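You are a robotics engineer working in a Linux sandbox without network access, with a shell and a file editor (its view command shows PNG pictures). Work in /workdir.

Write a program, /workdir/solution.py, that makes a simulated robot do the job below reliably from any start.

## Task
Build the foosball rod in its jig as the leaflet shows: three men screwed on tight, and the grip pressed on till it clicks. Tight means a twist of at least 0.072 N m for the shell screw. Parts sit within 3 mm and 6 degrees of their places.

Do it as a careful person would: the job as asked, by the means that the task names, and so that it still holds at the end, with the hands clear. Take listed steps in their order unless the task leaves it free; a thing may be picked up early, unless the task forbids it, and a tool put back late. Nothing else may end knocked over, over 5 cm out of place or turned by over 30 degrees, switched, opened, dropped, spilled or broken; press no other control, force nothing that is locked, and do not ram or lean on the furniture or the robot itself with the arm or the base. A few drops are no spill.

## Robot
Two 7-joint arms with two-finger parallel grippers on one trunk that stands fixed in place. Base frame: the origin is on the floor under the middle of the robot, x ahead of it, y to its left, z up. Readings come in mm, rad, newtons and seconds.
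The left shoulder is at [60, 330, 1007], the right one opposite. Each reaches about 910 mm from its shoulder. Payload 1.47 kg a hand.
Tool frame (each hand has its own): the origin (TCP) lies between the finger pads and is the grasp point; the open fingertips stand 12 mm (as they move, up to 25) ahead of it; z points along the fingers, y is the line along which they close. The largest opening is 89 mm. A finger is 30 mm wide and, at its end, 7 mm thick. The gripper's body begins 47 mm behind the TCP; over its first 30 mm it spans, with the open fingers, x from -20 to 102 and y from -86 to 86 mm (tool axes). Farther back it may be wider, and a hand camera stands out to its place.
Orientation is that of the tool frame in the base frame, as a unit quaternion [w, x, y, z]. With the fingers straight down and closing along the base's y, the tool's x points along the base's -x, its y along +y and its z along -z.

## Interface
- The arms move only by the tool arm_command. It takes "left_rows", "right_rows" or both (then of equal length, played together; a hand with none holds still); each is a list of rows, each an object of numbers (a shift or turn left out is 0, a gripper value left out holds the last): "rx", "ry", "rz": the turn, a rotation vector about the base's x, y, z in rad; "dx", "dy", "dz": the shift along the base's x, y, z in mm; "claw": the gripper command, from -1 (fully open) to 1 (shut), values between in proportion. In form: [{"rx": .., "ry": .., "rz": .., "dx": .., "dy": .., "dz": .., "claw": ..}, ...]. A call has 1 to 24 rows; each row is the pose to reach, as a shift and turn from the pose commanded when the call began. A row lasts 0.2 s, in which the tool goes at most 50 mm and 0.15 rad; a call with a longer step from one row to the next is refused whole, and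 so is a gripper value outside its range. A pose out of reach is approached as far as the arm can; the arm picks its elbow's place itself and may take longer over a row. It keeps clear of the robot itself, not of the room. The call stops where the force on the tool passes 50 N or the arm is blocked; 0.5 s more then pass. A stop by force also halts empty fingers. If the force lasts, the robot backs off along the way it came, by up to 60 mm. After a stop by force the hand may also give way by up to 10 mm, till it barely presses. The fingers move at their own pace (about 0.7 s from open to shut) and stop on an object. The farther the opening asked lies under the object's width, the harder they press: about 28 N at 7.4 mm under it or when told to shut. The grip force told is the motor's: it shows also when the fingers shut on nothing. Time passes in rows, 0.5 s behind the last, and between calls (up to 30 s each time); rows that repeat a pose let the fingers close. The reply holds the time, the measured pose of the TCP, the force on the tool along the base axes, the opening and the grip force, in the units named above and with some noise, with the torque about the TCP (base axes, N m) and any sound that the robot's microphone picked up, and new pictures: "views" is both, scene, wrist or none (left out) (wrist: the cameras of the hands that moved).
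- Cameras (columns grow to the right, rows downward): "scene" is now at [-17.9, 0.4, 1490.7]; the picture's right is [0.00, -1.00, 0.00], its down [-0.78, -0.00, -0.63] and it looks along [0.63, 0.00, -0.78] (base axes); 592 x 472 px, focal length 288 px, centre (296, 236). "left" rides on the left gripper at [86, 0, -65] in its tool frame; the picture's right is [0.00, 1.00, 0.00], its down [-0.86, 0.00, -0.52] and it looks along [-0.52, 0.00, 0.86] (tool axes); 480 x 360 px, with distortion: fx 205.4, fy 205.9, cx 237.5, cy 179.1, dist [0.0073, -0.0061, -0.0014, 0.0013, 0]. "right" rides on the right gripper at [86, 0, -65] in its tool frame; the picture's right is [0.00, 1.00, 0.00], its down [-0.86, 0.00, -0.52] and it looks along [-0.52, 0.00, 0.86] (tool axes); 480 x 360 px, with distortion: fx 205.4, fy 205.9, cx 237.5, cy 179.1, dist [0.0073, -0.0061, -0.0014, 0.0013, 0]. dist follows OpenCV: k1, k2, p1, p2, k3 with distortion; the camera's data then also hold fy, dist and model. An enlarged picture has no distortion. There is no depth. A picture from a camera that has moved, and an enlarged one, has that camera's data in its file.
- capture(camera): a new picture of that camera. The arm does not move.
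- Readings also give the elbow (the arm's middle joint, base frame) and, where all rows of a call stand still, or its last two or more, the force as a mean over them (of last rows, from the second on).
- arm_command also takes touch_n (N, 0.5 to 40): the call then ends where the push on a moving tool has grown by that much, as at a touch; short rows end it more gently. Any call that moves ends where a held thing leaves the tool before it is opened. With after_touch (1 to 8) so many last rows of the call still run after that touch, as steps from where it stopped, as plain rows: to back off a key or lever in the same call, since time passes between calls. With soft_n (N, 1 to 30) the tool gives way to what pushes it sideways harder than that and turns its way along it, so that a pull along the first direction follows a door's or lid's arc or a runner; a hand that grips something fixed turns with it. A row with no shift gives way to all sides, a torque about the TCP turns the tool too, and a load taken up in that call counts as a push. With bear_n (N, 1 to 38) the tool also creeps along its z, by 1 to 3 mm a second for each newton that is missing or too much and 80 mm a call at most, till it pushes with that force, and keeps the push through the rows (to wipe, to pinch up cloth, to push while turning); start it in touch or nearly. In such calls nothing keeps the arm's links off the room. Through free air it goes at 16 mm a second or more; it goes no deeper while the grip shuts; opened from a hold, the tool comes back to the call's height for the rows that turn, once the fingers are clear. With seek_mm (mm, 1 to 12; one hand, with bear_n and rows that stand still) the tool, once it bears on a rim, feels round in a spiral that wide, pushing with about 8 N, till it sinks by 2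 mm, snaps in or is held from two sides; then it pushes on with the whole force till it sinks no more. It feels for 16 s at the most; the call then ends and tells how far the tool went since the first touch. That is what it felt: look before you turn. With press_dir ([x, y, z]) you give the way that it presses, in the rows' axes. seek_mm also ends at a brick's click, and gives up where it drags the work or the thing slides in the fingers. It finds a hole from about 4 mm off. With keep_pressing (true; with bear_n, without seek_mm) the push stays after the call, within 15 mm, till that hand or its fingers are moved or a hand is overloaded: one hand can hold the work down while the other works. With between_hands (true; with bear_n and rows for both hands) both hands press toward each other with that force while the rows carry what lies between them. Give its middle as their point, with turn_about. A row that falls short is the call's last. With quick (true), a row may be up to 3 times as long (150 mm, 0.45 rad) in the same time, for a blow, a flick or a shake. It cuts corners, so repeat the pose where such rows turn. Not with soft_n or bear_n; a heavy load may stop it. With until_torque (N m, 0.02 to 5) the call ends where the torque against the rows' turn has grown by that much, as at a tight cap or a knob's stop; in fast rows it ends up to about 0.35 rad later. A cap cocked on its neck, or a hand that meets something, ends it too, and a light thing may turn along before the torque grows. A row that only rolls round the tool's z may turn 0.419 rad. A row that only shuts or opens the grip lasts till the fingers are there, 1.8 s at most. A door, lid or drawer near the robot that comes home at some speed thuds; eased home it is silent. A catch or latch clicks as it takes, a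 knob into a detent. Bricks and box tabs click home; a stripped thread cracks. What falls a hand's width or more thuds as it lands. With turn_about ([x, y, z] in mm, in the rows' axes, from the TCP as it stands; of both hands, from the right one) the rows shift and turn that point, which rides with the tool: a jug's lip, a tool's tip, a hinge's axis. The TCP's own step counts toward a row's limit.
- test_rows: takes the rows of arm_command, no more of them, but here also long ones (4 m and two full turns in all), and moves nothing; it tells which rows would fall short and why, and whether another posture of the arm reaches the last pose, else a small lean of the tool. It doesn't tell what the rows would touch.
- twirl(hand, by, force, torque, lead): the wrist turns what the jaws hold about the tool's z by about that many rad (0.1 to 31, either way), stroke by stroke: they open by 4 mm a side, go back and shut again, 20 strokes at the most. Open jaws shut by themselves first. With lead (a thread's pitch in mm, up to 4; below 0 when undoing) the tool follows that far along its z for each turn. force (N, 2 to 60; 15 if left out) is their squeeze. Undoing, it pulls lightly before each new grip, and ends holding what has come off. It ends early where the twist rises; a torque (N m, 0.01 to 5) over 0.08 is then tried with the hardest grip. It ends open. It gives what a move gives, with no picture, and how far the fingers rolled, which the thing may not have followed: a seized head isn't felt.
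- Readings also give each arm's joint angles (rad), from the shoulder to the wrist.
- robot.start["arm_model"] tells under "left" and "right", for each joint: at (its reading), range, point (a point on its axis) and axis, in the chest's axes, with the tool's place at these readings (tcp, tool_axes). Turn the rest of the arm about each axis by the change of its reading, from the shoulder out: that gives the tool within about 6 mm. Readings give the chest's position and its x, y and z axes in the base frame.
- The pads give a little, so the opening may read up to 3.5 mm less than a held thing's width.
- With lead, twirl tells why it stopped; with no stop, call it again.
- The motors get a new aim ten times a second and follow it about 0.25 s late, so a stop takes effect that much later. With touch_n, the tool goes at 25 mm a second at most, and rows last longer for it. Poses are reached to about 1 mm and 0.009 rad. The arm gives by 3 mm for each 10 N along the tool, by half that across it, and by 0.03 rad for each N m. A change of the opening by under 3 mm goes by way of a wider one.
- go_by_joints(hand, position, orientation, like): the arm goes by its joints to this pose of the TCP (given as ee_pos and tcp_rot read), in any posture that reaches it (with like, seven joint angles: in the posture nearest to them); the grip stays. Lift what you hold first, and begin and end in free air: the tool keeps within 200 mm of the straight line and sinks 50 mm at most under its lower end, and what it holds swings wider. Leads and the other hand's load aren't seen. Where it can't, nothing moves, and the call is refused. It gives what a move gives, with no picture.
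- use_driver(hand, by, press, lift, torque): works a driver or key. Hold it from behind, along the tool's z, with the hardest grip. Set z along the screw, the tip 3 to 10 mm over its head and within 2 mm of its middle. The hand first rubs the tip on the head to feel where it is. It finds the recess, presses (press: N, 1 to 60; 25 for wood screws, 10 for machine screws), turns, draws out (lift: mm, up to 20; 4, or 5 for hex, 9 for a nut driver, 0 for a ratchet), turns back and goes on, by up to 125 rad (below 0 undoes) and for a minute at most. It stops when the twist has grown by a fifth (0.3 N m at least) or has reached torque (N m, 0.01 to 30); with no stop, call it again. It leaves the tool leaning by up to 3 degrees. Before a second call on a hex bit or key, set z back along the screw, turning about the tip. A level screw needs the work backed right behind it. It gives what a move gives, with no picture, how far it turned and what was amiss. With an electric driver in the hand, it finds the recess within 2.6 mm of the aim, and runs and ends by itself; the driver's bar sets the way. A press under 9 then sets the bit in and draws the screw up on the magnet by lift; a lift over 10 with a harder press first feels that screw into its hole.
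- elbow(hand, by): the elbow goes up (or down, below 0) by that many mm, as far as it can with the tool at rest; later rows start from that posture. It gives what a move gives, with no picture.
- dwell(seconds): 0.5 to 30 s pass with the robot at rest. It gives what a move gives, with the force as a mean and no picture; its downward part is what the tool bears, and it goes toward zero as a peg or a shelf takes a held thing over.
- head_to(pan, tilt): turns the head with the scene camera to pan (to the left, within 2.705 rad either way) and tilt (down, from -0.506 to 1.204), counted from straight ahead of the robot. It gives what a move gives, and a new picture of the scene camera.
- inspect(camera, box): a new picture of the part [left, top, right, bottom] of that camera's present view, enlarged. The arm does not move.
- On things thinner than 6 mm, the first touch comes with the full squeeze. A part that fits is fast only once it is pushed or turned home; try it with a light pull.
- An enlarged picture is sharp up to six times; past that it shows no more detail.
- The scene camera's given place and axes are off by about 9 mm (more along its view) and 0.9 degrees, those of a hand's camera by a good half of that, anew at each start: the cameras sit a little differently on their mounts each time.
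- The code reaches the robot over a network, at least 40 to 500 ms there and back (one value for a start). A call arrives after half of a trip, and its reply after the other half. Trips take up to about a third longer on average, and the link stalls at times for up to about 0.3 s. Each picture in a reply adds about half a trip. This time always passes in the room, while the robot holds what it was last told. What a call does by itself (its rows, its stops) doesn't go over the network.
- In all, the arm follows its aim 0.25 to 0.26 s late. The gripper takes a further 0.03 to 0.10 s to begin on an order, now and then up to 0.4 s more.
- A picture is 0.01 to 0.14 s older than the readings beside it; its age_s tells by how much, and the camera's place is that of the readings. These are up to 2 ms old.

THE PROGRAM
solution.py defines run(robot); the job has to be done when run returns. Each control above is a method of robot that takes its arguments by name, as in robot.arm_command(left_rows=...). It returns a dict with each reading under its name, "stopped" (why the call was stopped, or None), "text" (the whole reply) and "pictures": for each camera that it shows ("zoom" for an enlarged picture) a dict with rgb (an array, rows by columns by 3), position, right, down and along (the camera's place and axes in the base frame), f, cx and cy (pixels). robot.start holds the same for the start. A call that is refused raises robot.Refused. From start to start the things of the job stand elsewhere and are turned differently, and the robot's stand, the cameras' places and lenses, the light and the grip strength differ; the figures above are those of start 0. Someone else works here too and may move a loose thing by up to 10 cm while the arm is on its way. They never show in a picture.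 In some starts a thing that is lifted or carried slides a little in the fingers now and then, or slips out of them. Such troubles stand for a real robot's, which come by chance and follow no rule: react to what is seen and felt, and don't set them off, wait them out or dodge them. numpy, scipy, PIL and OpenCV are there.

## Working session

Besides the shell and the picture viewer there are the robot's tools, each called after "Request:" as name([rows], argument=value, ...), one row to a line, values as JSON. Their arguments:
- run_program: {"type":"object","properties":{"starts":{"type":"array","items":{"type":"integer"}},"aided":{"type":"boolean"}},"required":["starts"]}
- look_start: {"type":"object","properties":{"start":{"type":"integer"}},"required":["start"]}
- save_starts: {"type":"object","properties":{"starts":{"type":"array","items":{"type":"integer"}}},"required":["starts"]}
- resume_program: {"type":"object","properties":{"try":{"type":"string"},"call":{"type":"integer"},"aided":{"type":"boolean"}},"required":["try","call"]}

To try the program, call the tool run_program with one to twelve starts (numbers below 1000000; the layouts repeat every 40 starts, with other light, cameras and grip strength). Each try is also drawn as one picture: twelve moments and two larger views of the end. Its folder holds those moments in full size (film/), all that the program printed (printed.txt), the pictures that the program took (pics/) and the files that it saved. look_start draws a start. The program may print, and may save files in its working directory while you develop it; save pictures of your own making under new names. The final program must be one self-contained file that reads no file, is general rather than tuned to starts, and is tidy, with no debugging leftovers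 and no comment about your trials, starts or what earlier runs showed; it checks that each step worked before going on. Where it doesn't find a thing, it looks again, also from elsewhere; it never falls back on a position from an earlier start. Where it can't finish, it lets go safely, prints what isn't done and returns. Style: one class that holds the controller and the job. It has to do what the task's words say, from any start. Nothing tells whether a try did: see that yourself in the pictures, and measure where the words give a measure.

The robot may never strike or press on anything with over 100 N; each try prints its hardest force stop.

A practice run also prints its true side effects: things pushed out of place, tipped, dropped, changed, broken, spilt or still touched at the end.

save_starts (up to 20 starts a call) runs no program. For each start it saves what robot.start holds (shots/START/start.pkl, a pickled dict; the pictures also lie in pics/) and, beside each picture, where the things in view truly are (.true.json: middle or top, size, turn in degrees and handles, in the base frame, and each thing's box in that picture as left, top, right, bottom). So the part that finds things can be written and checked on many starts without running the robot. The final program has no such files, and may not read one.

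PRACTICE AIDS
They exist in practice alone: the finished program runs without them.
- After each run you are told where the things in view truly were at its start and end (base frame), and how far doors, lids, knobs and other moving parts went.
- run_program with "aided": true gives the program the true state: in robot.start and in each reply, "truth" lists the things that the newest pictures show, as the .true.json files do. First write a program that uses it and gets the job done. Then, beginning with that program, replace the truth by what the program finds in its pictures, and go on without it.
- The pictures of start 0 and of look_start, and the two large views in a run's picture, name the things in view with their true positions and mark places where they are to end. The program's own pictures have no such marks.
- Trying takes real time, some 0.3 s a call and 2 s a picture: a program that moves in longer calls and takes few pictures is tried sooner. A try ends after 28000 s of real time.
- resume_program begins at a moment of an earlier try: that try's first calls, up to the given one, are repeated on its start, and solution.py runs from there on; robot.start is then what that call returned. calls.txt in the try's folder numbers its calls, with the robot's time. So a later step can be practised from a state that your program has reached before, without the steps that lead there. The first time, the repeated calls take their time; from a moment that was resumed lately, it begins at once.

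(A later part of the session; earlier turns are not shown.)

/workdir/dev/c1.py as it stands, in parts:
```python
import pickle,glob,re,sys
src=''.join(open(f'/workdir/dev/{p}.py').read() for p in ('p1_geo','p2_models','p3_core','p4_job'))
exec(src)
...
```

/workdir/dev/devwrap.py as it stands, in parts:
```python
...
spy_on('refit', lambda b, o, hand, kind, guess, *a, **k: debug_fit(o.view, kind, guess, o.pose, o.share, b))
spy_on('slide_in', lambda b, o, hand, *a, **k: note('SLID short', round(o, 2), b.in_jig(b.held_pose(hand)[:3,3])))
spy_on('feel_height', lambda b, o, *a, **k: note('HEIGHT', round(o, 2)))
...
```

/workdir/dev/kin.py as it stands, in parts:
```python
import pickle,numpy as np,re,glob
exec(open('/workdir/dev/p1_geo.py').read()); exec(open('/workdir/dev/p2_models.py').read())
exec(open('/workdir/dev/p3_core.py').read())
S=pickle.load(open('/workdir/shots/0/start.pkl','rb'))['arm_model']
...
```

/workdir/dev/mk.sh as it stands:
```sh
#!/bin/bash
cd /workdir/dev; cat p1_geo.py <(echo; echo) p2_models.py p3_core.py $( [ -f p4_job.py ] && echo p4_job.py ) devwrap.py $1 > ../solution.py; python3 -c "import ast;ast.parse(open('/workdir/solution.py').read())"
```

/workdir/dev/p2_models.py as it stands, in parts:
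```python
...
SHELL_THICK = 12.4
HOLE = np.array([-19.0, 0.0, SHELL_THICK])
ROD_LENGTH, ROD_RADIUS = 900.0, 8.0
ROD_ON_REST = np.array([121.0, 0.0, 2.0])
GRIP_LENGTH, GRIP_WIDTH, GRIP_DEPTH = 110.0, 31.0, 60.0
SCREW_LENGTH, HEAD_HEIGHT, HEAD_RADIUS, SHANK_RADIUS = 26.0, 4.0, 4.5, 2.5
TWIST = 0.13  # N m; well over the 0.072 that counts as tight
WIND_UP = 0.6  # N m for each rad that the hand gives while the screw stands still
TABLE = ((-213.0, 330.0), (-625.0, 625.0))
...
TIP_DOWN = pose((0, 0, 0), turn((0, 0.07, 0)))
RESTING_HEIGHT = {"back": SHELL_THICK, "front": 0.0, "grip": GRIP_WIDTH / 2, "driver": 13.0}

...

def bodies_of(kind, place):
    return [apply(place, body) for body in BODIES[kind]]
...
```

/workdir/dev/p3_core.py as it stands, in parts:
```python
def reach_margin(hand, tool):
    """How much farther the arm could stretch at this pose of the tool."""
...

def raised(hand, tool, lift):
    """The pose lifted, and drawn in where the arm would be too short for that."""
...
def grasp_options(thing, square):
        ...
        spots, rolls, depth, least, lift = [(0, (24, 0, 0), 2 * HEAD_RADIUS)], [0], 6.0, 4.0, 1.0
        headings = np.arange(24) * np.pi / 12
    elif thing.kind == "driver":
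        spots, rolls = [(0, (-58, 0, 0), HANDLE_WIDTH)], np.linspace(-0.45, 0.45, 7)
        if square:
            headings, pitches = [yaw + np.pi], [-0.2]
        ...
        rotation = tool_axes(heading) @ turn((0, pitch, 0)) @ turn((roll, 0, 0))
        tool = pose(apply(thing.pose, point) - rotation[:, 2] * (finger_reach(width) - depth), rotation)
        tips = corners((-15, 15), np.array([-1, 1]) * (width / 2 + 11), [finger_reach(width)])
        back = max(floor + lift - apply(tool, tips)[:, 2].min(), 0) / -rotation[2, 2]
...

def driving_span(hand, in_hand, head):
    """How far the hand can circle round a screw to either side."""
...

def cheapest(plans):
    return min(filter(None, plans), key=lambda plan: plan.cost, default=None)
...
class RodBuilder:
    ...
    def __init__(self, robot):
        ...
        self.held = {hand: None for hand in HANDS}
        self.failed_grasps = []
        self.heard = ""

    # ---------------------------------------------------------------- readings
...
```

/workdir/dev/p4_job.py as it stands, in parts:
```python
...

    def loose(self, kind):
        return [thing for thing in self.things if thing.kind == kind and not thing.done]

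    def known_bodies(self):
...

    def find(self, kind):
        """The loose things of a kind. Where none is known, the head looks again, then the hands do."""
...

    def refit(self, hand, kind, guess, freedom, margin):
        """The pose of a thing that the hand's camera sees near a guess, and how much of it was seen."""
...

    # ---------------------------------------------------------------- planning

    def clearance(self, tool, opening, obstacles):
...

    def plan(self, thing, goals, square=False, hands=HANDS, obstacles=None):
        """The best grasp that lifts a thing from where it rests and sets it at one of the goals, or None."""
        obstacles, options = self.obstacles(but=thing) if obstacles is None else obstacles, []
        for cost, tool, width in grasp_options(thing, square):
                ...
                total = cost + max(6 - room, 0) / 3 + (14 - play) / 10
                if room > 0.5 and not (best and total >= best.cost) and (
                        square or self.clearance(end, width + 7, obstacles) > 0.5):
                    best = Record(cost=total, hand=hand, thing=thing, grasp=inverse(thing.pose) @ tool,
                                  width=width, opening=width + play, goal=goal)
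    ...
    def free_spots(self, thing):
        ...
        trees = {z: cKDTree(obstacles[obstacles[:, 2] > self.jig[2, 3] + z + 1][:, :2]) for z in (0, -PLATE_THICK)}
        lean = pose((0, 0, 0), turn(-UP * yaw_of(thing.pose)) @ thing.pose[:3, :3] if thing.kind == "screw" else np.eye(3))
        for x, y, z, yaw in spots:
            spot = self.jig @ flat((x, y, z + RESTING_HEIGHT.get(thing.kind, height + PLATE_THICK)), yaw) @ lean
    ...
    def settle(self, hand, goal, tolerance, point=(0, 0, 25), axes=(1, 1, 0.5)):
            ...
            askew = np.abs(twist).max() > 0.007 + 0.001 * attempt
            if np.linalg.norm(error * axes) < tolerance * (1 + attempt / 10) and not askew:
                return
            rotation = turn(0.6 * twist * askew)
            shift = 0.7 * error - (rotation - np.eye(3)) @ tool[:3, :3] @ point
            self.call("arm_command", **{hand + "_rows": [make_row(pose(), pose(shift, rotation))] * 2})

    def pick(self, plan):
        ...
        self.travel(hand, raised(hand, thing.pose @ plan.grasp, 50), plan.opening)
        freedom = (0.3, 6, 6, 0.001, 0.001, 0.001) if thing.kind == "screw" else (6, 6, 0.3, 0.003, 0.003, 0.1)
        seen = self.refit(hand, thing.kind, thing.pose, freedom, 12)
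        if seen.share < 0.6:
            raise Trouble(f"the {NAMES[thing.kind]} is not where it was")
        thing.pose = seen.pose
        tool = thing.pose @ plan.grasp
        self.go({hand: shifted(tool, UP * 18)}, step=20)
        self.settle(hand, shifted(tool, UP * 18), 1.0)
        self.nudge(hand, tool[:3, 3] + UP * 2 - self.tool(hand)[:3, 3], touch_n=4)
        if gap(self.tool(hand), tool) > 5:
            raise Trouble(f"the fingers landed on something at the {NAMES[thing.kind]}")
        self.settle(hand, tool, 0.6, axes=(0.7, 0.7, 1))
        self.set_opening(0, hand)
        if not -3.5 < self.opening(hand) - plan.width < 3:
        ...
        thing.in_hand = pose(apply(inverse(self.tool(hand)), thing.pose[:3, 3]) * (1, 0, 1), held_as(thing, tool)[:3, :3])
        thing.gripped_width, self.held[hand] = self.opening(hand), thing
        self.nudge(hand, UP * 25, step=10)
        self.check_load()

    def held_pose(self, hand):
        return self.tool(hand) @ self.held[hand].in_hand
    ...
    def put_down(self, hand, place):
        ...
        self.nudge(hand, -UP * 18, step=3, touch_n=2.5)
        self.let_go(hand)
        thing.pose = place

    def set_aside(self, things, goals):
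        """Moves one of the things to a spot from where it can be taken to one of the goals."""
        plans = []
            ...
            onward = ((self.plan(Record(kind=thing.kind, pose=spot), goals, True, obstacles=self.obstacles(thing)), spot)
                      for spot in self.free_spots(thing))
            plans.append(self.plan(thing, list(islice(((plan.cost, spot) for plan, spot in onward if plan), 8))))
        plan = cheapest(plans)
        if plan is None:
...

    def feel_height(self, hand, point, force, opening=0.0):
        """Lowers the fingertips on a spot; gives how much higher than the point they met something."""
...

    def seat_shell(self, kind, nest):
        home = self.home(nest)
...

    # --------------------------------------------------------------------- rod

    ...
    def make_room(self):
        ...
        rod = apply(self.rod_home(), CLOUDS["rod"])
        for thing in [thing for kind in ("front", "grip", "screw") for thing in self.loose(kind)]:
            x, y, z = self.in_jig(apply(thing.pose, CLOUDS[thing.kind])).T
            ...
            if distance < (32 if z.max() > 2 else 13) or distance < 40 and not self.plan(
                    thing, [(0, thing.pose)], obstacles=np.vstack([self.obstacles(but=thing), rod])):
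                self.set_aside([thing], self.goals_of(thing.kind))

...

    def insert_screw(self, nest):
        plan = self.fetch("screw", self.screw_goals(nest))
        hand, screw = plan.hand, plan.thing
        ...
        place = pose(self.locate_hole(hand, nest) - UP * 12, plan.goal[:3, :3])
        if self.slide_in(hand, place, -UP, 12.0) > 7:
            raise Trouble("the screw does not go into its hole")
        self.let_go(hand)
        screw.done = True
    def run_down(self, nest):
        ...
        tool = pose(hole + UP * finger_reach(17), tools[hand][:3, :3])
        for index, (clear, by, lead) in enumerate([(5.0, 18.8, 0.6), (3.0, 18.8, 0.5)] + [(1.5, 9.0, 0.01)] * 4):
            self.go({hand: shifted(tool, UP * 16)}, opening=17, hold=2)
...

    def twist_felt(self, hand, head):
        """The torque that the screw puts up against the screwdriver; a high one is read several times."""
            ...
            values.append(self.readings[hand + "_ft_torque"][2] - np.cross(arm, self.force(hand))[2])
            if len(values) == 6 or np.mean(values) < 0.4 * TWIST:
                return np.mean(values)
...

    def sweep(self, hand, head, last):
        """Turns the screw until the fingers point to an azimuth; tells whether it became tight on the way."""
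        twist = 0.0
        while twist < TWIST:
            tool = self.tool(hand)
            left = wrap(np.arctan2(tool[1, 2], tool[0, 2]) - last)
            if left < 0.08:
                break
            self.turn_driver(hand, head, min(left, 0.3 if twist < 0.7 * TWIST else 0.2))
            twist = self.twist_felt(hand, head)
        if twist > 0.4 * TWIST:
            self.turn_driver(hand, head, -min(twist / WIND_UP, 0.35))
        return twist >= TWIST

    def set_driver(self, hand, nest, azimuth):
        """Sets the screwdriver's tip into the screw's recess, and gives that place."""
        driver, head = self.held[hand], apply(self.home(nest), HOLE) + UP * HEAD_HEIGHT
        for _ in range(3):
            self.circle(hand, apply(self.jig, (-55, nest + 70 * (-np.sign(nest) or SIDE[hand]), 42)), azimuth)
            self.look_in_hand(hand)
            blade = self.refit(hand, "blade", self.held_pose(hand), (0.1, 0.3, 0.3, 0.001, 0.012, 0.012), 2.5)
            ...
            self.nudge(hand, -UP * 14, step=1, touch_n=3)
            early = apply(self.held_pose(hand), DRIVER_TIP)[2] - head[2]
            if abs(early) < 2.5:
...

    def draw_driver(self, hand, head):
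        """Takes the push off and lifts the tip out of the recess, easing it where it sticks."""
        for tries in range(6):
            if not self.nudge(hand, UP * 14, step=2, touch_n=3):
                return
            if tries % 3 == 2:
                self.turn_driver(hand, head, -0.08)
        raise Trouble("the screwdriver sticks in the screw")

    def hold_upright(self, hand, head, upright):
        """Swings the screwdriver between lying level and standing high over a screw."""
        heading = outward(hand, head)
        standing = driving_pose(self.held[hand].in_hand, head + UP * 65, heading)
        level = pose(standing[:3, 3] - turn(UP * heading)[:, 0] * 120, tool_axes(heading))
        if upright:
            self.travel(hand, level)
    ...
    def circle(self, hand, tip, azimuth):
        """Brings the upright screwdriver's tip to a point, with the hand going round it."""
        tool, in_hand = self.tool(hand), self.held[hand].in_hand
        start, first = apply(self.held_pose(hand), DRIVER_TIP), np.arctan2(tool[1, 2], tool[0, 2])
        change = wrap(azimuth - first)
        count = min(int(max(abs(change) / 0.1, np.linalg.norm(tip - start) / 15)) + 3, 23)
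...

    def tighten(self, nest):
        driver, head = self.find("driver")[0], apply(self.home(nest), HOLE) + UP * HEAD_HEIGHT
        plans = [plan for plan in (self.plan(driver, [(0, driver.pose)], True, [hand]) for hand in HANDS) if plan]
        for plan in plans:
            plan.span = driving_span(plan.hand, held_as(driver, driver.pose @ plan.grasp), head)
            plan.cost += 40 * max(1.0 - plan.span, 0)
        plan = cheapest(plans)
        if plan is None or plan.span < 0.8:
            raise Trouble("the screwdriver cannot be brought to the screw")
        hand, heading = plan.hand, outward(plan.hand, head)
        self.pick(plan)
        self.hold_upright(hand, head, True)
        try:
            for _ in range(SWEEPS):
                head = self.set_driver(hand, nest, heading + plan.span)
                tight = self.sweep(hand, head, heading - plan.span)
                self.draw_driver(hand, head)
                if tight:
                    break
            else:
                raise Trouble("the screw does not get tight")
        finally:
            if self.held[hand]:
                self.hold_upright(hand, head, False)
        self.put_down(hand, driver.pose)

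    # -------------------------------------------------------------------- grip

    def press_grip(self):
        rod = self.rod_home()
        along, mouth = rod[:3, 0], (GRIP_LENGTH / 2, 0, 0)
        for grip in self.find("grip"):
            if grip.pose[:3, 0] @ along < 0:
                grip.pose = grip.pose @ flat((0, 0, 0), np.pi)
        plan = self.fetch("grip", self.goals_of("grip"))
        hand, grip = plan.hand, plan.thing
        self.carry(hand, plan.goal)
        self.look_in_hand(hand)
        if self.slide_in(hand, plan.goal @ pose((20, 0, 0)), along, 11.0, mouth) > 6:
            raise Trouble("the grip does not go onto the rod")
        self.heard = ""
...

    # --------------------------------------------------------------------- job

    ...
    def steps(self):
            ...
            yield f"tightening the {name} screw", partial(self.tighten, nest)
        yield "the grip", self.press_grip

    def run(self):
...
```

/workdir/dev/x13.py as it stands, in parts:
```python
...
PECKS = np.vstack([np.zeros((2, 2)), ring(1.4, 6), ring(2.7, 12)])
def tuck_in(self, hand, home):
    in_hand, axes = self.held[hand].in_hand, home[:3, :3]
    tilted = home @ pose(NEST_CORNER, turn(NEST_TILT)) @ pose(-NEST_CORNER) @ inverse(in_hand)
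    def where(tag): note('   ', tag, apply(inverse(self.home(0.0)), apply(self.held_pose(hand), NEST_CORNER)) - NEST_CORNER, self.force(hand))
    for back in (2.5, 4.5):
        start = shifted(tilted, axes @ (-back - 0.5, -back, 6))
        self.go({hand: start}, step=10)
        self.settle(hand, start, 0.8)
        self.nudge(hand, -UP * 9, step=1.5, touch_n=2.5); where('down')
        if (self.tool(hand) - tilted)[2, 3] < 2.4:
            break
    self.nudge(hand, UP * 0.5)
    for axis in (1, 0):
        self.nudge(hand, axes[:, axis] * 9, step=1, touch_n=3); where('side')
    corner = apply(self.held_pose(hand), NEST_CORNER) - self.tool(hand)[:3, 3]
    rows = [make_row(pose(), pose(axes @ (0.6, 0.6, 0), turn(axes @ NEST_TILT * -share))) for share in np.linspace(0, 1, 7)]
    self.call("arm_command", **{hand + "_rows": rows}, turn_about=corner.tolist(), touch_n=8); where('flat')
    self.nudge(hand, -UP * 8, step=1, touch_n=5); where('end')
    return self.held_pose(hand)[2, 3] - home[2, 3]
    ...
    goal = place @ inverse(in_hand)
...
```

```bash
cd /workdir/dev; python3 - <<'E'
import re
def sub(path, old, new, count=1):
    s=open(path).read()
    assert s.count(old)>=1, (path, old)
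    assert count!=1 or s.count(old)==1, ('many', old)
    open(path,'w').write(s.replace(old,new))
def block(path, start, end, new):
    s=open(path).read()
    i=s.index(start); j=s.index(end,i) if end else len(s)
    open(path,'w').write(s[:i]+new+s[j:])

P2,P3,P4='p2_models.py','p3_core.py','p4_job.py'
sub(P2,'WIND_UP = 0.6 ','WIND_UP = 1.2 ')
sub(P2,'''HOLE = np.array([-19.0, 0.0, SHELL_THICK])
''','''HOLE = np.array([-19.0, 0.0, SHELL_THICK])
NEST_CORNER = np.array([23.0, 16.0, -SHELL_THICK])  # the corner of a back shell that enters its nest first
NEST_TILT = np.array([-0.11, 0.065, 0.0])
PECKS = np.vstack([np.zeros((2, 2)), ring(1.4, 6), ring(2.7, 12)])  # where to try round the aim
''')
sub(P2,'''RESTING_HEIGHT = {''','''DRIVER_IN_HAND = pose((-55.9, 0, 28.2), turn((0, np.pi + 0.27, 0)))
RESTING_HEIGHT = {''')
sub(P2,'''def bodies_of(kind, place):''','''def shows_bore(view, end):
    """Whether a grip's end, given as a frame with x along the grip, is darker within than at its rim."""
    def shade(radii):
        pixels = project(view, apply(end, lathe([(0, radius) for radius in radii])))
        return np.median(np.log(sample(view.rgb, pixels[None]).sum(-1) + 30.0))

    return shade((10.8, 12)) - shade((1.5, 3, 4.5)) > 0.15


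def bodies_of(kind, place):''')

block(P3,'def reach_margin','def raised','''def reach_margin(hand, tool, wrist_flipped=False):
    """How much farther the arm could stretch at this pose of the tool."""
    toward = tool[:3, 3] - WRIST_BACK * tool[:3, 2] - SHOULDER[hand]
    aside = unit(toward - (toward @ tool[:3, 2]) * tool[:3, 2])
    return ARM_REACH - np.linalg.norm(toward + WRIST_ASIDE * (aside if wrist_flipped else -aside))


''')
block(P3,'def driving_span','def cheapest','''def azimuth_of(tool):
    return np.arctan2(tool[1, 2], tool[0, 2])


def driving_span(hand, head):
    """How far the hand can circle round a screw to either side."""
    return max((span for span in np.arange(0.5, 1.12, 0.05) if reach_margin(
        hand, driving_pose(DRIVER_IN_HAND, head + UP * 10, outward(hand, head) + span), True) > 8), default=0.0)


''')
sub(P3,'''        self.failed_grasps = []
''','''        self.failed_grasps = []
        self.driver_home = None
''')
sub(P3,'''        headings = np.arange(24) * np.pi / 12
''','''        headings = np.arange(24) * np.pi / 12
        if not is_standing(thing.pose):
            spots, headings, least, lift = [(0, (24, 0, 0), 2 * HEAD_RADIUS)], (yaw, yaw + np.pi), 2.0, 0.6
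''')

block(P4,'    def find(self, kind):','    def refit(','''    def view_from(self, points, distance):
        """Brings a hand's camera to face one of the points, each given with the way that it faces.

        Gives the hand and the point's index, or None.
        """
        obstacles, options = self.obstacles(), []
        for (index, (point, facing)), hand, twist, pitch in product(
                enumerate(points), HANDS, np.linspace(-2.4, 2.4, 13), np.linspace(-0.25, 1, 6)):
            rotation = tool_axes(outward(hand, point) + twist) @ turn((0, pitch, 0))
            tool = pose(point - rotation @ apply(self.mounts[hand], (0, 0, distance)), rotation)
            frontal = -facing @ rotation @ self.mounts[hand][:3, 2]
            if frontal > 0.35 and within_reach(hand, tool):
                options.append((0.1 * abs(twist) + 0.5 * abs(pitch) - frontal, hand, index, tool))
        for _, hand, index, tool in sorted(options, key=lambda option: option[0]):
            if self.clearance(tool, 45, obstacles) > 9:
                self.travel(hand, tool, 45)
                return hand, index
        return None

    def find(self, kind):
        """The loose things of a kind. Where none is known, the head looks again, then the hands do."""
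        if not self.loose(kind):
            self.survey()
        for x, y in product((100, -110), (160, -160, 450, -450)):
            frame = self.jig @ pose((x, y, -PLATE_THICK))
            viewer = not self.loose(kind) and self.view_from([(frame[:3, 3], UP)], 290)
            if viewer:
                self.recognise([self.look(viewer[0], apply(frame, corners((-120, 120), (-180, 180), [0])))],
                               frame, (130, 190))
        if not self.loose(kind):
            raise Trouble(f"no loose {NAMES[kind]} is to be seen")
        return self.loose(kind)

''')
sub(P4,'''    # ---------------------------------------------------------------- planning
''','''    def look_closely(self, hand, thing):
        """Corrects the pose of a resting thing, which may lie askew on something; gives the view."""
        standing = thing.kind == "screw" and is_standing(thing.pose)
        freedom = (0.3, 6, 6, 0.001, 0.001, 0.001) if standing else (6, 6, 0.3, 0.003, 0.003, 0.1)
        seen = self.refit(hand, thing.kind, thing.pose, freedom, 12)
        if seen.share < 0.9 and thing.kind in ("back", "front"):
            place, share = fit_outline([seen.view], MODELS[thing.kind], seen.pose, (6, 6, 8, 0.15, 0.15, 0.1), (8, 4, 2, 1))
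            if share > seen.share + 0.08:
                seen.pose, seen.share = place, share
        if seen.share < 0.6:
            raise Trouble(f"the {NAMES[thing.kind]} is not where it was")
        thing.pose = seen.pose
        return seen.view

    # ---------------------------------------------------------------- planning
''')
sub(P4,'''    def plan(self, thing, goals, square=False, hands=HANDS, obstacles=None):
        """The best grasp that lifts a thing from where it rests and sets it at one of the goals, or None."""
''','''    def plan(self, thing, goals=None, square=True, hands=HANDS, obstacles=None):
        """The best grasp that lifts a thing from where it rests and sets it at one of the goals, or None.

        A goal is a cost and a pose; without goals the thing is only to be lifted.
        """
        goals = [(0, thing.pose)] if goals is None else goals
''')
sub(P4,'''                if room > 0.5 and not (best and total >= best.cost) and (
                        square or self.clearance(end, width + 7, obstacles) > 0.5):
''','''                if room > 0.5 and not (best and total >= best.cost) and self.clearance(
                        shifted(end, UP * 12 * square), width + 7, obstacles) > 0.5:
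''')
sub(P4,'''        lean = pose((0, 0, 0), turn(-UP * yaw_of(thing.pose)) @ thing.pose[:3, :3] if thing.kind == "screw" else np.eye(3))
''','''        lean = pose((0, 0, 0), turn(-UP * yaw_of(thing.pose)) @ thing.pose[:3, :3]) if thing.kind == "screw" else (
            TIP_DOWN if thing.kind == "driver" else pose())
''')
sub(P4,'''            if np.linalg.norm(error * axes) < tolerance * (1 + attempt / 10) and not askew:
                return
''','''            if np.linalg.norm(error * axes) < tolerance * (1 + attempt / 10) and not askew:
                return
            if self.force(hand) @ unit(error) < -6:
                return
''')
sub(P4,'''        freedom = (0.3, 6, 6, 0.001, 0.001, 0.001) if thing.kind == "screw" else (6, 6, 0.3, 0.003, 0.003, 0.1)
        seen = self.refit(hand, thing.kind, thing.pose, freedom, 12)
        if seen.share < 0.6:
            raise Trouble(f"the {NAMES[thing.kind]} is not where it was")
        thing.pose = seen.pose
        tool''','''        self.look_closely(hand, thing)
        tool''')
sub(P4,'''        self.nudge(hand, tool[:3, 3] + UP * 2 - self.tool(hand)[:3, 3], touch_n=4)
        if gap(self.tool(hand), tool) > 5:
            raise Trouble(f"the fingers landed on something at the {NAMES[thing.kind]}")
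        self.settle(hand, tool, 0.6, axes=(0.7, 0.7, 1))
''','''        touched = self.nudge(hand, tool[:3, 3] + UP * 2 - self.tool(hand)[:3, 3], touch_n=4)
        if gap(self.tool(hand), tool) > 5:
            self.nudge(hand, UP * 30, step=10)
            raise Trouble(f"the fingers landed on something at the {NAMES[thing.kind]}")
        if not touched:
            self.settle(hand, tool, 0.6, axes=(0.7, 0.7, 1))
''')
sub(P4,'''        thing.gripped_width, self.held[hand] = self.opening(hand), thing
        self.nudge(hand, UP * 25, step=10)
''','''        thing.gripped_width, self.held[hand] = self.opening(hand), thing
        if thing.kind == "driver" and self.driver_home is None:
            self.driver_home = thing.pose
        self.nudge(hand, UP * 25, step=10)
''')
sub(P4,'''        self.let_go(hand)
        thing.pose = place
''','''        self.let_go(hand)
        thing.pose = place
        if place is self.driver_home:
            self.driver_home = None
''')
block(P4,'    def set_aside(','    def feel_height(','''    def set_aside(self, things, **use):
        """Moves one of the things to a spot from where it can be taken up for a use, as given to plan."""
        plans = []
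        for thing in things:
            obstacles = self.obstacles(but=thing)
            onward = ((self.plan(Record(kind=thing.kind, pose=spot), obstacles=obstacles, **use), spot)
                      for spot in self.free_spots(thing) if self.plan(thing, [(0, spot)], False, obstacles=obstacles))
            spots = list(islice(((plan.cost, spot) for plan, spot in onward if plan), 8))
            plans.append(self.plan(thing, spots, False))
        plan = cheapest(plans)
        if plan is None:
            raise Trouble(f"the {NAMES[things[0].kind]} cannot be gripped where it lies")
        self.pick(plan)
        self.put_down(plan.hand, plan.goal)

    def fetch(self, kind, **use):
        """Takes up a thing for a use, with a change of grip or of hand if need be."""
        for _ in range(2):
            plan = cheapest(self.plan(thing, **use) for thing in self.find(kind))
            if plan:
                self.pick(plan)
                return plan
            self.set_aside(self.loose(kind), **use)
        raise Trouble(f"no {NAMES[kind]} can be taken up")

    def slide_in(self, hand, place, way, rim, point=(0, 0, 0)):
        """Brings the held part to its place along a direction; where it lands on a rim, it tries beside."""
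        thing = self.held[hand]
        goal = place @ inverse(thing.in_hand)

        def push(length, force):
            self.nudge(hand, way * length, step=1.5, touch_n=force)
            self.check_load()
            return way @ (goal - self.tool(hand))[:3, 3]

        self.go({hand: shifted(goal, -way * (rim + 3))}, step=10)
        for offset in PECKS @ np.linalg.svd(way[None])[2][1:]:
            self.settle(hand, shifted(goal, offset - way * (rim + 2.5)), 0.4,
                        apply(thing.in_hand, point), 1 - 0.6 * np.abs(way))
            short = push(rim + 5, 3)
            if 0.4 * rim < short < rim - 1:
                short = push(short + 2, 6)
            if short < rim / 2:
                return
            self.nudge(hand, -way * (rim + 3 - short))
        self.nudge(hand, -way * 10)
        raise Trouble(f"the {NAMES[thing.kind]} does not slide into its place")

''')
block(P4,'    def seat_shell(','    # --------------------------------------------------------------------- rod','''    def tuck_in(self, hand, home):
        """Dips a corner of the held back shell into its nest, slides it to the rails and levels it."""
        axes = home[:3, :3]
        tilted = home @ pose(NEST_CORNER, turn(NEST_TILT)) @ pose(-NEST_CORNER) @ inverse(self.held[hand].in_hand)
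        for inset in (2.5, 4.0, 2.5, 5.0):
            start = shifted(tilted, axes @ (-inset - 0.5, -inset, 6))
            self.go({hand: start}, step=10)
            self.settle(hand, start, 0.8)
            self.nudge(hand, -UP * 9, step=1.5, touch_n=2.5)
            if (self.tool(hand) - tilted)[2, 3] < 2.4:
                for axis in (1, 0):
                    self.nudge(hand, axes[:, axis] * 9, step=1, touch_n=3)
                rows = [make_row(pose(), pose(axes @ (0.6, 0.6, 0), turn(axes @ NEST_TILT * -share)))
                        for share in np.linspace(0, 1, 7)]
                corner = apply(self.held_pose(hand), NEST_CORNER) - self.tool(hand)[:3, 3]
                self.call("arm_command", **{hand + "_rows": rows}, turn_about=corner.tolist(), touch_n=8)
                self.nudge(hand, -UP * 8, step=1, touch_n=5)
                self.check_load()
                if (self.held_pose(hand) - home)[2, 3] < 2.0:
                    return
            self.nudge(hand, UP * 8, step=3)
        raise Trouble("the back shell does not sink into its nest")

    def seat_shell(self, kind, nest):
        home = self.home(nest)
        taken = cKDTree(apply(home, CLOUDS[kind]))
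        for thing in self.loose("back", "front", "grip", "screw"):
            if taken.query(apply(thing.pose, CLOUDS[thing.kind]))[0].min() < 12:
                self.set_aside([thing], goals=self.goals_of(thing.kind))
        plan = self.fetch(kind, goals=[(0, home)])
        hand, shell = plan.hand, plan.thing
        self.carry(hand, shifted(home, UP * 30 + self.jig[:3, 1] * 65 * (-np.sign(nest) or SIDE[hand])))
        self.look_in_hand(hand)
        self.go({hand: shifted(home, UP * 30) @ inverse(shell.in_hand)})
        if kind == "back":
            self.tuck_in(hand, home)
        else:
            self.slide_in(hand, home, -UP, 6.0)
        self.let_go(hand)
        seen = self.refit(hand, kind, home, (2, 2, 2, 0.1, 0.1, 0.05), 8)
        error = inverse(home) @ seen.pose
        if (seen.share < 0.6 or np.abs(error[:2, 3]).max() > 3 or np.abs(turn_vector(error[:3, :3])).max() > 0.06
                or kind == "front" and self.feel_height(hand, apply(home, (-2, 0, SHELL_THICK)), 10) > 2.0):
            shell.pose = flat(seen.pose[:3, 3], yaw_of(seen.pose))
            self.set_aside([shell], goals=[(0, home)])
            raise Trouble(f"the {NAMES[kind]} did not lie flat in its place")
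        shell.pose, shell.done = home, True

''')
sub(P4,'''    def loose(self, kind):
        return [thing for thing in self.things if thing.kind == kind and not thing.done]
''','''    def loose(self, *kinds):
        return [thing for thing in self.things if thing.kind in kinds and not thing.done]
''')
sub(P4,'''        for thing in [thing for kind in ("front", "grip", "screw") for thing in self.loose(kind)]:''','''        for thing in self.loose("front", "grip", "screw"):''')
sub(P4,'''                    thing, [(0, thing.pose)], obstacles=np.vstack([self.obstacles(but=thing), rod])):
                self.set_aside([thing], self.goals_of(thing.kind))''','''                    thing, square=False, obstacles=np.vstack([self.obstacles(but=thing), rod])):
                self.set_aside([thing], goals=self.goals_of(thing.kind))''')
sub(P4,'''self.fetch("screw", self.screw_goals(nest))''','''self.fetch("screw", goals=self.screw_goals(nest))''')
sub(P4,'''        if self.slide_in(hand, place, -UP, 12.0) > 7:
            raise Trouble("the screw does not go into its hole")
''','''        self.slide_in(hand, place, -UP, 12.0)
''')
sub(P4,'''np.mean(values) < 0.4 * TWIST:''','''abs(np.mean(values)) < 0.4 * TWIST:''')
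block(P4,'    def sweep(','    def set_driver(','''    def sweep(self, hand, head, last):
        """Turns the screw until the fingers point to an azimuth; tells whether it became tight on the way."""
        twist = 0.0
        for _ in range(14):
            left = wrap(azimuth_of(self.tool(hand)) - last)
            if left < 0.08 or twist >= TWIST:
                break
            self.turn_driver(hand, head, min(left, 0.3 if twist < 0.7 * TWIST else 0.2))
            if np.linalg.norm(self.driver_tip(hand) - head) > 7 or np.hypot(*self.force(hand)[:2]) > 5:
                break
            twist = self.twist_felt(hand, head)
        if twist > 0.4 * TWIST:
            self.turn_driver(hand, head, -min(twist / WIND_UP, 0.2))
        return twist >= TWIST

''')
sub(P4,'''    def twist_felt(self, hand, head):''','''    def driver_tip(self, hand):
        return apply(self.held_pose(hand), DRIVER_TIP)

    def twist_felt(self, hand, head):''')
sub(P4,'''            self.circle(hand, apply(self.jig, (-55, nest + 70 * (-np.sign(nest) or SIDE[hand]), 42)), azimuth)
''','''            self.circle(hand, apply(self.jig, (-55, nest + 70 * (-np.sign(nest) or SIDE[hand]), 42)), outward(hand, head))
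''')
sub(P4,'''early = apply(self.held_pose(hand), DRIVER_TIP)[2] - head[2]''','''early = self.driver_tip(hand)[2] - head[2]''')
block(P4,'    def draw_driver(','    def hold_upright(','''    def draw_driver(self, hand, head):
        """Takes the push off and lifts the tip out of the recess, rocking it where it sticks."""
        clear = self.driver_tip(hand)[2] + 4.5
        self.nudge(hand, UP * 16, step=2, touch_n=3)
        for _ in range(8):
            if self.driver_tip(hand)[2] > clear:
                return
            slack = np.clip(self.twist_felt(hand, head) / WIND_UP, -0.15, 0.15)
            rows = [make_row(pose(), flat(UP * 0.35 * i, slack * min(i / 3, 1) + 0.04 * np.sin(i * np.pi / 3)))
                    for i in range(1, 25)]
            self.call("arm_command", **{hand + "_rows": rows}, touch_n=3,
                      turn_about=(head - self.tool(hand)[:3, 3]).tolist())
        raise Trouble("the screwdriver sticks in the screw")

''')
sub(P4,'''        tool, in_hand = self.tool(hand), self.held[hand].in_hand
        start, first = apply(self.held_pose(hand), DRIVER_TIP), np.arctan2(tool[1, 2], tool[0, 2])
''','''        start, first, in_hand = self.driver_tip(hand), azimuth_of(self.tool(hand)), self.held[hand].in_hand
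''')
block(P4,'    def tighten(','    # --------------------------------------------------------------------- job','''    def tighten(self, nest):
        head = apply(self.home(nest), HOLE) + UP * HEAD_HEIGHT
        spans = {hand: driving_span(hand, head) for hand in HANDS}
        hands = [hand for hand in HANDS if spans[hand] > min(max(spans.values()), 1.0) - 0.07]
        plan = self.fetch("driver", hands=hands)
        hand, driver, heading = plan.hand, plan.thing, outward(plan.hand, head)
        self.hold_upright(hand, head, True)
        try:
            for _ in range(SWEEPS):
                head = self.set_driver(hand, nest, heading + spans[hand])
                tight = self.sweep(hand, head, heading - spans[hand])
                self.draw_driver(hand, head)
                if tight:
                    break
            else:
                raise Trouble("the screw does not get tight")
            self.locate_hole(hand, nest)
        finally:
            if self.held[hand]:
                self.hold_upright(hand, head, False)
        tool = self.driver_home @ inverse(driver.in_hand)
        reachable = within_reach(hand, tool) and self.clearance(tool, HANDLE_WIDTH + 8, self.obstacles()) > 0.5
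        self.put_down(hand, self.driver_home if reachable else driver.pose)

    def return_driver(self):
        if self.driver_home is not None:
            plan = self.fetch("driver", goals=[(0, self.driver_home)], square=False)
            self.put_down(plan.hand, plan.goal)

    # -------------------------------------------------------------------- grip

    def find_mouth(self, grip):
        """Looks at one end of the grip, and turns its frame so that x points to the open end."""
        def ends():
            return [grip.pose @ flat((0, 0, 0), yaw) @ pose((GRIP_LENGTH / 2, 0, 0)) for yaw in (0, np.pi)]

        viewer = self.view_from([(end[:3, 3], end[:3, 0]) for end in ends()], 190)
        if not viewer:
            raise Trouble("neither end of the grip is to be seen")
        hand, index = viewer
        view = self.look_closely(hand, grip)
        if shows_bore(view, ends()[index]) == bool(index):
            grip.pose = grip.pose @ flat((0, 0, 0), np.pi)

    def press_grip(self):
        rod = self.rod_home()
        along, mouth = rod[:3, 0], (GRIP_LENGTH / 2, 0, 0)
        for grip in self.find("grip"):
            self.find_mouth(grip)
        plan = self.fetch("grip", goals=self.goals_of("grip"))
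        hand, grip = plan.hand, plan.thing
        self.carry(hand, plan.goal)
        self.look_in_hand(hand)
        self.slide_in(hand, plan.goal @ pose((20, 0, 0)), along, 11.0, mouth)
        self.heard = ""
        self.nudge(hand, along * (GRIP_DEPTH - 14), step=4, touch_n=8)
        for _ in range(8):
            if self.heard or -self.force(hand) @ along > 22:
                break
            self.nudge(hand, along * 3, step=1)
        depth = apply(inverse(rod), apply(self.held_pose(hand), mouth))[0] + ROD_LENGTH / 2
        self.nudge(hand, -along * max(-self.force(hand) @ along, 0) * 0.2)
        if not self.heard and not self.nudge(hand, -along * (depth + 15), step=4, touch_n=8):
            raise Trouble("the grip has not clicked home")
        self.let_go(hand)
        if depth < GRIP_DEPTH - 5:
            raise Trouble("the grip sticks part of the way")
        grip.done = True

''')
sub(P4,'''        yield "the grip", self.press_grip
''','''        yield "putting the screwdriver back", self.return_driver
        yield "the grip", self.press_grip
''')
sub('devwrap.py',"""spy_on('slide_in', lambda b, o, hand, *a, **k: note('SLID short', round(o, 2), b.in_jig(b.held_pose(hand)[:3,3])))""","""spy_on('slide_in', lambda b, o, hand, place, way, *a, **k: note('SLID short', round(way @ (place - b.held_pose(hand))[:3,3], 2), b.in_jig(b.held_pose(hand)[:3,3])))
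spy_on('tuck_in', lambda b, o, hand, home: note('TUCKED', apply(inverse(home), b.held_pose(hand)[:3,3])))
spy_on('find_mouth', lambda b, o, grip: note('MOUTH toward', b.jig[:3,:3].T @ grip.pose[:3,0]))
spy_on('draw_driver', lambda b, o, hand, head: note('DRAWN'))""")
E
grep -n "def grasp_options" -A32 p3_core.py | sed -n 8,16p
```

```text
40-    depth, least, lift = 12.0, 3.5, 1.5
41-    if thing.kind == "screw":
42-        spots, rolls, depth, least, lift = [(0, (24, 0, 0), 2 * HEAD_RADIUS)], [0], 6.0, 4.0, 1.0
43-        headings = np.arange(24) * np.pi / 12
44-        if not is_standing(thing.pose):
45-            spots, headings, least, lift = [(0, (24, 0, 0), 2 * HEAD_RADIUS)], (yaw, yaw + np.pi), 2.0, 0.6
46-    elif thing.kind == "driver":
47-        spots, rolls = [(0, (-58, 0, 0), HANDLE_WIDTH)], np.linspace(-0.45, 0.45, 7)
48-        if square:
```

```bash
cd /workdir/dev; cat > ed.py <<'E'
def sub(path, old, new, count=1):
    s=open(path).read()
    assert s.count(old)>=1, (path, old)
    assert count!=1 or s.count(old)==1, ('many', old)
    open(path,'w').write(s.replace(old,new))
def block(path, start, end, new):
    s=open(path).read()
    i=s.index(start); j=s.index(end,i) if end else len(s)
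    open(path,'w').write(s[:i]+new+s[j:])
P1,P2,P3,P4=('/workdir/dev/'+p for p in ('p1_geo.py','p2_models.py','p3_core.py','p4_job.py'))
E
python3 - <<'E'
from ed import *
sub(P3,'''    depth, least, lift = 12.0, 3.5, 1.5
''','''    depth, least, lift, aside = 12.0, 3.5, 1.5, 0.0
''')
sub(P3,'''        headings = np.arange(24) * np.pi / 12
        if not is_standing(thing.pose):
            spots, headings, least, lift = [(0, (24, 0, 0), 2 * HEAD_RADIUS)], (yaw, yaw + np.pi), 2.0, 0.6
''','''        if is_standing(thing.pose):
            headings = np.arange(24) * np.pi / 12
        elif square:  # with the fingers' lower corner, so that the hand can stand it up
            headings, pitches, least, lift, aside = [yaw + np.pi], (0.9, 1.0), 2.0, 0.5, 12.0
        else:
            pitches, least = [0], 2.0
''')
sub(P3,'''        tool = pose(apply(thing.pose, point) - rotation[:, 2] * (finger_reach(width) - depth), rotation)
''','''        tool = pose(apply(thing.pose, point) + rotation @ (aside, 0, depth - finger_reach(width)), rotation)
''')
sub(P4,'''                      for spot in self.free_spots(thing) if self.plan(thing, [(0, spot)], False, obstacles=obstacles))
            spots = list(islice(((plan.cost, spot) for plan, spot in onward if plan), 8))
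''','''                      for spot in self.free_spots(thing))
            spots = list(islice(((plan.cost, spot) for plan, spot in onward if plan), 12))
''')
block(P4,'    def insert_screw(','        for index, (clear, by, lead)','''    def stand_over(self, nest):
        """Takes the nearer hand over a man's screw hole; gives that hand and the hole."""
        hole = apply(self.home(nest), HOLE)
        tools = {hand: pose(hole + UP * finger_reach(17), tool_axes(outward(hand, hole))) for hand in HANDS}
        hand = max(HANDS, key=lambda hand: reach_margin(hand, tools[hand]))
        self.travel(hand, raised(hand, tools[hand], 35), 30)
        return hand, self.locate_hole(hand, nest)

    def insert_screw(self, nest):
        plan = self.fetch("screw", goals=self.screw_goals(nest))
        hand, screw = plan.hand, plan.thing
        self.carry(hand, shifted(plan.goal, UP * 16))
        self.look_in_hand(hand)
        self.slide_in(hand, pose(self.locate_hole(hand, nest) - UP * 12, plan.goal[:3, :3]), -UP, 12.0)
        self.let_go(hand)
        hand, hole = self.stand_over(nest)
        if not -6 < self.feel_height(hand, hole + UP * (SCREW_LENGTH - SHELL_THICK), 3) < 6:
            raise Trouble("the screw does not stand in its hole")
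        screw.done = True

    def run_down(self, nest):
        """Turns a screw down to the shell with the fingers."""
        hand, hole = self.stand_over(nest)
        hole[2] += self.feel_height(hand, hole, 3, opening=17)
        tool = pose(hole + UP * finger_reach(17), tool_axes(outward(hand, hole)))
''')
E
grep -A14 "running down the middle" ../runs/031_start9/log.txt | cut -c1-200 | head -20; grep -B6 "running down the middle" ../runs/031_start9/log.txt | cut -c1-200
cat > o1.py <<'E'
from c1 import *
import time
for s in (0,1,3,5,6,7,8,9):
    b=load(f'031_start{s}'); b.driver_home=None
    d=b.loose('driver')[0]
    b.things=[t for t in b.things if t.kind in('driver','grip','screw')]
    print('start',s,b.jig[:2,3].round(),'driver',b.in_jig(d.pose[:3,3]).round(),round(yaw_of(d.pose),2))
    for nest in (0,190,-190):
        head = apply(b.home(nest), HOLE) + UP * HEAD_HEIGHT
        spans = {hand: driving_span(hand, head) for hand in HANDS}
        hands = [hand for hand in HANDS if spans[hand] > min(max(spans.values()), 1.0) - 0.07]
        p=b.plan(d,hands=hands)
        print('   ',nest,{k:round(v,2) for k,v in spans.items()},hands,p and (p.hand,round(p.cost,1)),end=' ')
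        if not p:
            t=time.time()
            b.pick=lambda plan: print('relay',plan.hand,round(plan.cost,1),b.in_jig(plan.goal[:3,3]).round(),round(yaw_of(plan.goal),2),end=' ')
            b.put_down=lambda *a:None
            try: b.set_aside([d],hands=hands)
            except Trouble as e: print(e)
            print(round(time.time()-t,1),'s',end='')
        print()
E
python3 o1.py
```

```text
CHECKPOINT 281 == running down the middle screw (real 607 s)
   #282 t472   lx1 [570.5, -80.3, 883.8] F[-0.2, 0.4, 0.6] T[0.0, -0.01, -0.02] w16.9 g0.0  
   #283 t475 go_by_joints {'hand': 'left', 'position': [300.0, 560.0, 1060.0], 'orientation': [0.0, 0.7071067811865477, 0.7071067811865475, 0.0], 'like': [-0.7641247773733871, 0.19263909813241434, 0.0
   #284 t478 go_by_joints {'hand': 'right', 'position': [574.1923164734853, -80.32135079528126, 882.8400849529646], 'orientation': [0.0, 0.9745659520134525, 0.22410088169418868, 0.0], 'like': [0.45204
   #285 t479   rx3 [574.7, -81.7, 842.7] F[-0.4, -0.6, -0.2] T[0.01, 0.01, 0.01] w29.9 g0.1  
   #286 t0 inspect {'camera': 'right', 'box': [149.0, 77.0, 355.0, 232.0]}   
FIT front 0.84 moved [-1.01 -1.18  0.01] [0 0 0] in jig [-1.  -1.2 13.1]
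   #287 t481   rx4 [572.8, -80.9, 825.1] F[0.3, -0.2, 0.0] T[0.0, 0.0, -0.04] w16.5 g0.1  
   #288 t484  {'touch_n': 3} rx13 [573.2, -81.2, 809.1] F[1.0, 0.4, 1.2] T[-0.03, 0.0, -0.02] w16.5 g0.1 q[0.33, 0.53, 0.14, 1.8, -0.09, 0.82, 0.07] STOP:stopped in row 10 (right hand): touch; the com
   #289 t486   rx3 [572.7, -81.2, 838.6] F[0.0, 0.0, 0.3] T[0.03, -0.02, 0.02] w16.5 g0.0  
HEIGHT 0.8
   #290 t487   rx3 [573.1, -80.9, 824.9] F[-0.2, 0.3, 0.7] T[-0.03, 0.02, -0.01] w16.5 g0.1  
   #291 t489   rx3 [573.3, -82.0, 815.2] F[0.5, 0.0, -0.4] T[-0.01, -0.02, -0.02] w16.5 g0.1  
   #292 t490   rx2 [573.4, -82.0, 814.0] F[0.0, 0.3, 0.6] T[-0.03, -0.02, -0.03] w16.5 g0.0  
   #293 t549 twirl {'hand': 'right', 'by': 18.8, 'lead': 0.6} rx0 [574.9, -82.1, 814.4] F[0.4, 0.2, 0.1] T[0.01, 0.02, -0.01] w15.1 g0.0  fingers rolled: 18.797 | strokes: 7
   #277 t463   lx2 [570.6, -79.8, 829.2] F[0.3, -0.2, 0.8] T[0.0, 0.0, 0.02] w8.7 g27.5  
   #278 t464   lx2 [570.8, -79.8, 827.9] F[0.6, 0.1, 0.3] T[-0.02, 0.01, -0.01] w8.7 g28.2  
   #279 t467  {'touch_n': 2.5} lx11 [570.8, -79.5, 813.2] F[-0.4, -0.1, -0.5] T[0.03, 0.01, 0.01] w8.7 g28.2 q[0.53, 0.7, 0.19, 1.55, -0.23, 0.76, 0.3] STOP:stopped in row 11 (left hand): touch; the c
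SLID short -1.16 [-20.06  -0.66  12.33]
   #280 t468   lx1 [570.9, -79.8, 813.8] F[0.0, 0.3, 0.5] T[-0.02, 0.02, 0.02] w16.9 g0.1  
   #281 t470   lx5 [570.4, -79.6, 858.6] F[0.4, 0.0, 0.5] T[0.01, 0.0, -0.02] w16.9 g0.1  
CHECKPOINT 281 == running down the middle screw (real 607 s)
start 0 [ 693. -129.] driver [-147. -121.   -5.] 1.58
    0 {'left': np.float64(0.55), 'right': np.float64(1.0)} ['right'] ('right', np.float64(1.0)) 
    190 {'left': np.float64(0.9), 'right': np.float64(0.7)} ['left'] None relay right 1.7 [-140.  -90.   -5.] -1.57 0.5 s
    -190 {'left': 0.0, 'right': np.float64(1.1)} ['right'] ('right', np.float64(1.0)) 
start 1 [ 693. -129.] driver [-147. -153.   -5.] 1.47
    0 {'left': np.float64(0.55), 'right': np.float64(1.0)} ['right'] ('right', np.float64(1.1)) 
    190 {'left': np.float64(0.9), 'right': np.float64(0.7)} ['left'] None relay right 1.7 [-140.  -60.   -5.] -1.57 0.6 s
    -190 {'left': 0.0, 'right': np.float64(1.1)} ['right'] ('right', np.float64(1.1)) 
start 3 [543.  71.] driver [-149. -117.   -5.] 1.49
    0 {'left': np.float64(1.1), 'right': np.float64(1.1)} ['left', 'right'] ('left', np.float64(0.8)) 
    190 {'left': np.float64(1.1), 'right': np.float64(0.6)} ['left'] ('left', np.float64(0.8)) 
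    -190 {'left': np.float64(1.0), 'right': np.float64(1.1)} ['left', 'right'] ('left', np.float64(0.8)) 
start 5 [593.  21.] driver [-174.  -84.   -5.] 1.49
    0 {'left': np.float64(1.1), 'right': np.float64(1.05)} ['left', 'right'] ('left', np.float64(0.8)) 
    190 {'left': np.float64(1.1), 'right': np.float64(0.6)} ['left'] ('left', np.float64(0.8)) 
    -190 {'left': np.float64(0.75), 'right': np.float64(1.1)} ['right'] ('right', np.float64(1.2)) 
start 6 [643. -29.] driver [-135. -143.   -5.] 1.57
    0 {'left': np.float64(0.9), 'right': np.float64(1.0)} ['right'] ('right', np.float64(1.5)) 
    190 {'left': np.float64(1.1), 'right': np.float64(0.6)} ['left'] None relay right 2.2 [-170. -120.   -5.] -1.57 0.6 s
    -190 {'left': 0.0, 'right': np.float64(1.1)} ['right'] ('right', np.float64(1.5)) 
start 7 [693.  20.] driver [-174. -142.   -5.] 1.62
    0 {'left': np.float64(0.85), 'right': np.float64(0.75)} ['left'] None relay right 1.7 [-140. -150.   -5.] -1.57 0.6 s
    190 {'left': np.float64(1.05), 'right': 0.0} ['left'] None relay right 1.7 [-140. -150.   -5.] -1.57 0.5 s
    -190 {'left': 0.0, 'right': np.float64(1.0)} ['right'] ('right', np.float64(1.1)) 
start 8 [643. -80.] driver [-156. -140.   -5.] 1.53
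    0 {'left': np.float64(0.8), 'right': np.float64(1.1)} ['right'] ('right', np.float64(1.1)) 
    190 {'left': np.float64(1.1), 'right': np.float64(0.75)} ['left'] None relay right 1.8 [-140. -150.   -5.] -1.57 0.5 s
    -190 {'left': 0.0, 'right': np.float64(1.1)} ['right'] ('right', np.float64(1.1)) 
start 9 [593. -80.] driver [-160.  -52.   -5.] 1.59
    0 {'left': np.float64(0.95), 'right': np.float64(1.1)} ['left', 'right'] ('left', np.float64(0.8)) 
    190 {'left': np.float64(1.1), 'right': np.float64(0.85)} ['left'] ('left', np.float64(0.8)) 
    -190 {'left': 0.0, 'right': np.float64(1.1)} ['right'] ('right', np.float64(1.1)) 
```

```bash
cd /workdir/dev; cat > x14.py <<'E'
ATTEMPTS = 3
def run(robot):
    b = make_builder(robot)
    def topple():
        plan = b.fetch('screw', goals=b.screw_goals(0.0)); hand = plan.hand
        b.nudge(hand, UP * 10)
        b.held[hand] = None
        b.call('arm_command', **{hand + '_rows': [make_row(pose(), pose((-4, 0, 0)), 30), make_row(pose(), pose((-8, 0, 0)), 30)]})
        b.call('dwell', seconds=3)
        b.survey()
        note('POSES', [(is_standing(t.pose), b.in_jig(t.pose[:3, 3]).round(), round(yaw_of(t.pose), 2)) for t in b.loose('screw')])
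        for t in b.loose('screw'):
            if is_standing(t.pose): t.done = True
    def relay():
        d = b.find('driver')[0]
        b.set_aside([d], hands=['left'])
        plan = b.fetch('driver', hands=['left']); b.put_down(plan.hand, plan.goal)
    steps = [('prep', b.prepare), ('mouth', lambda: b.find_mouth(b.find('grip')[0])),
             ('back', partial(b.seat_shell, 'back', 0.0)), ('front', partial(b.seat_shell, 'front', 0.0)),
             ('relay', relay), ('return', b.return_driver), ('topple', topple), ('insert', partial(b.insert_screw, 0.0))]
    b.steps = lambda: steps
    try:
        b.run()
    except Exception:
        print(traceback.format_exc())
E
./mk.sh x14.py
```

```text
(no output)
```

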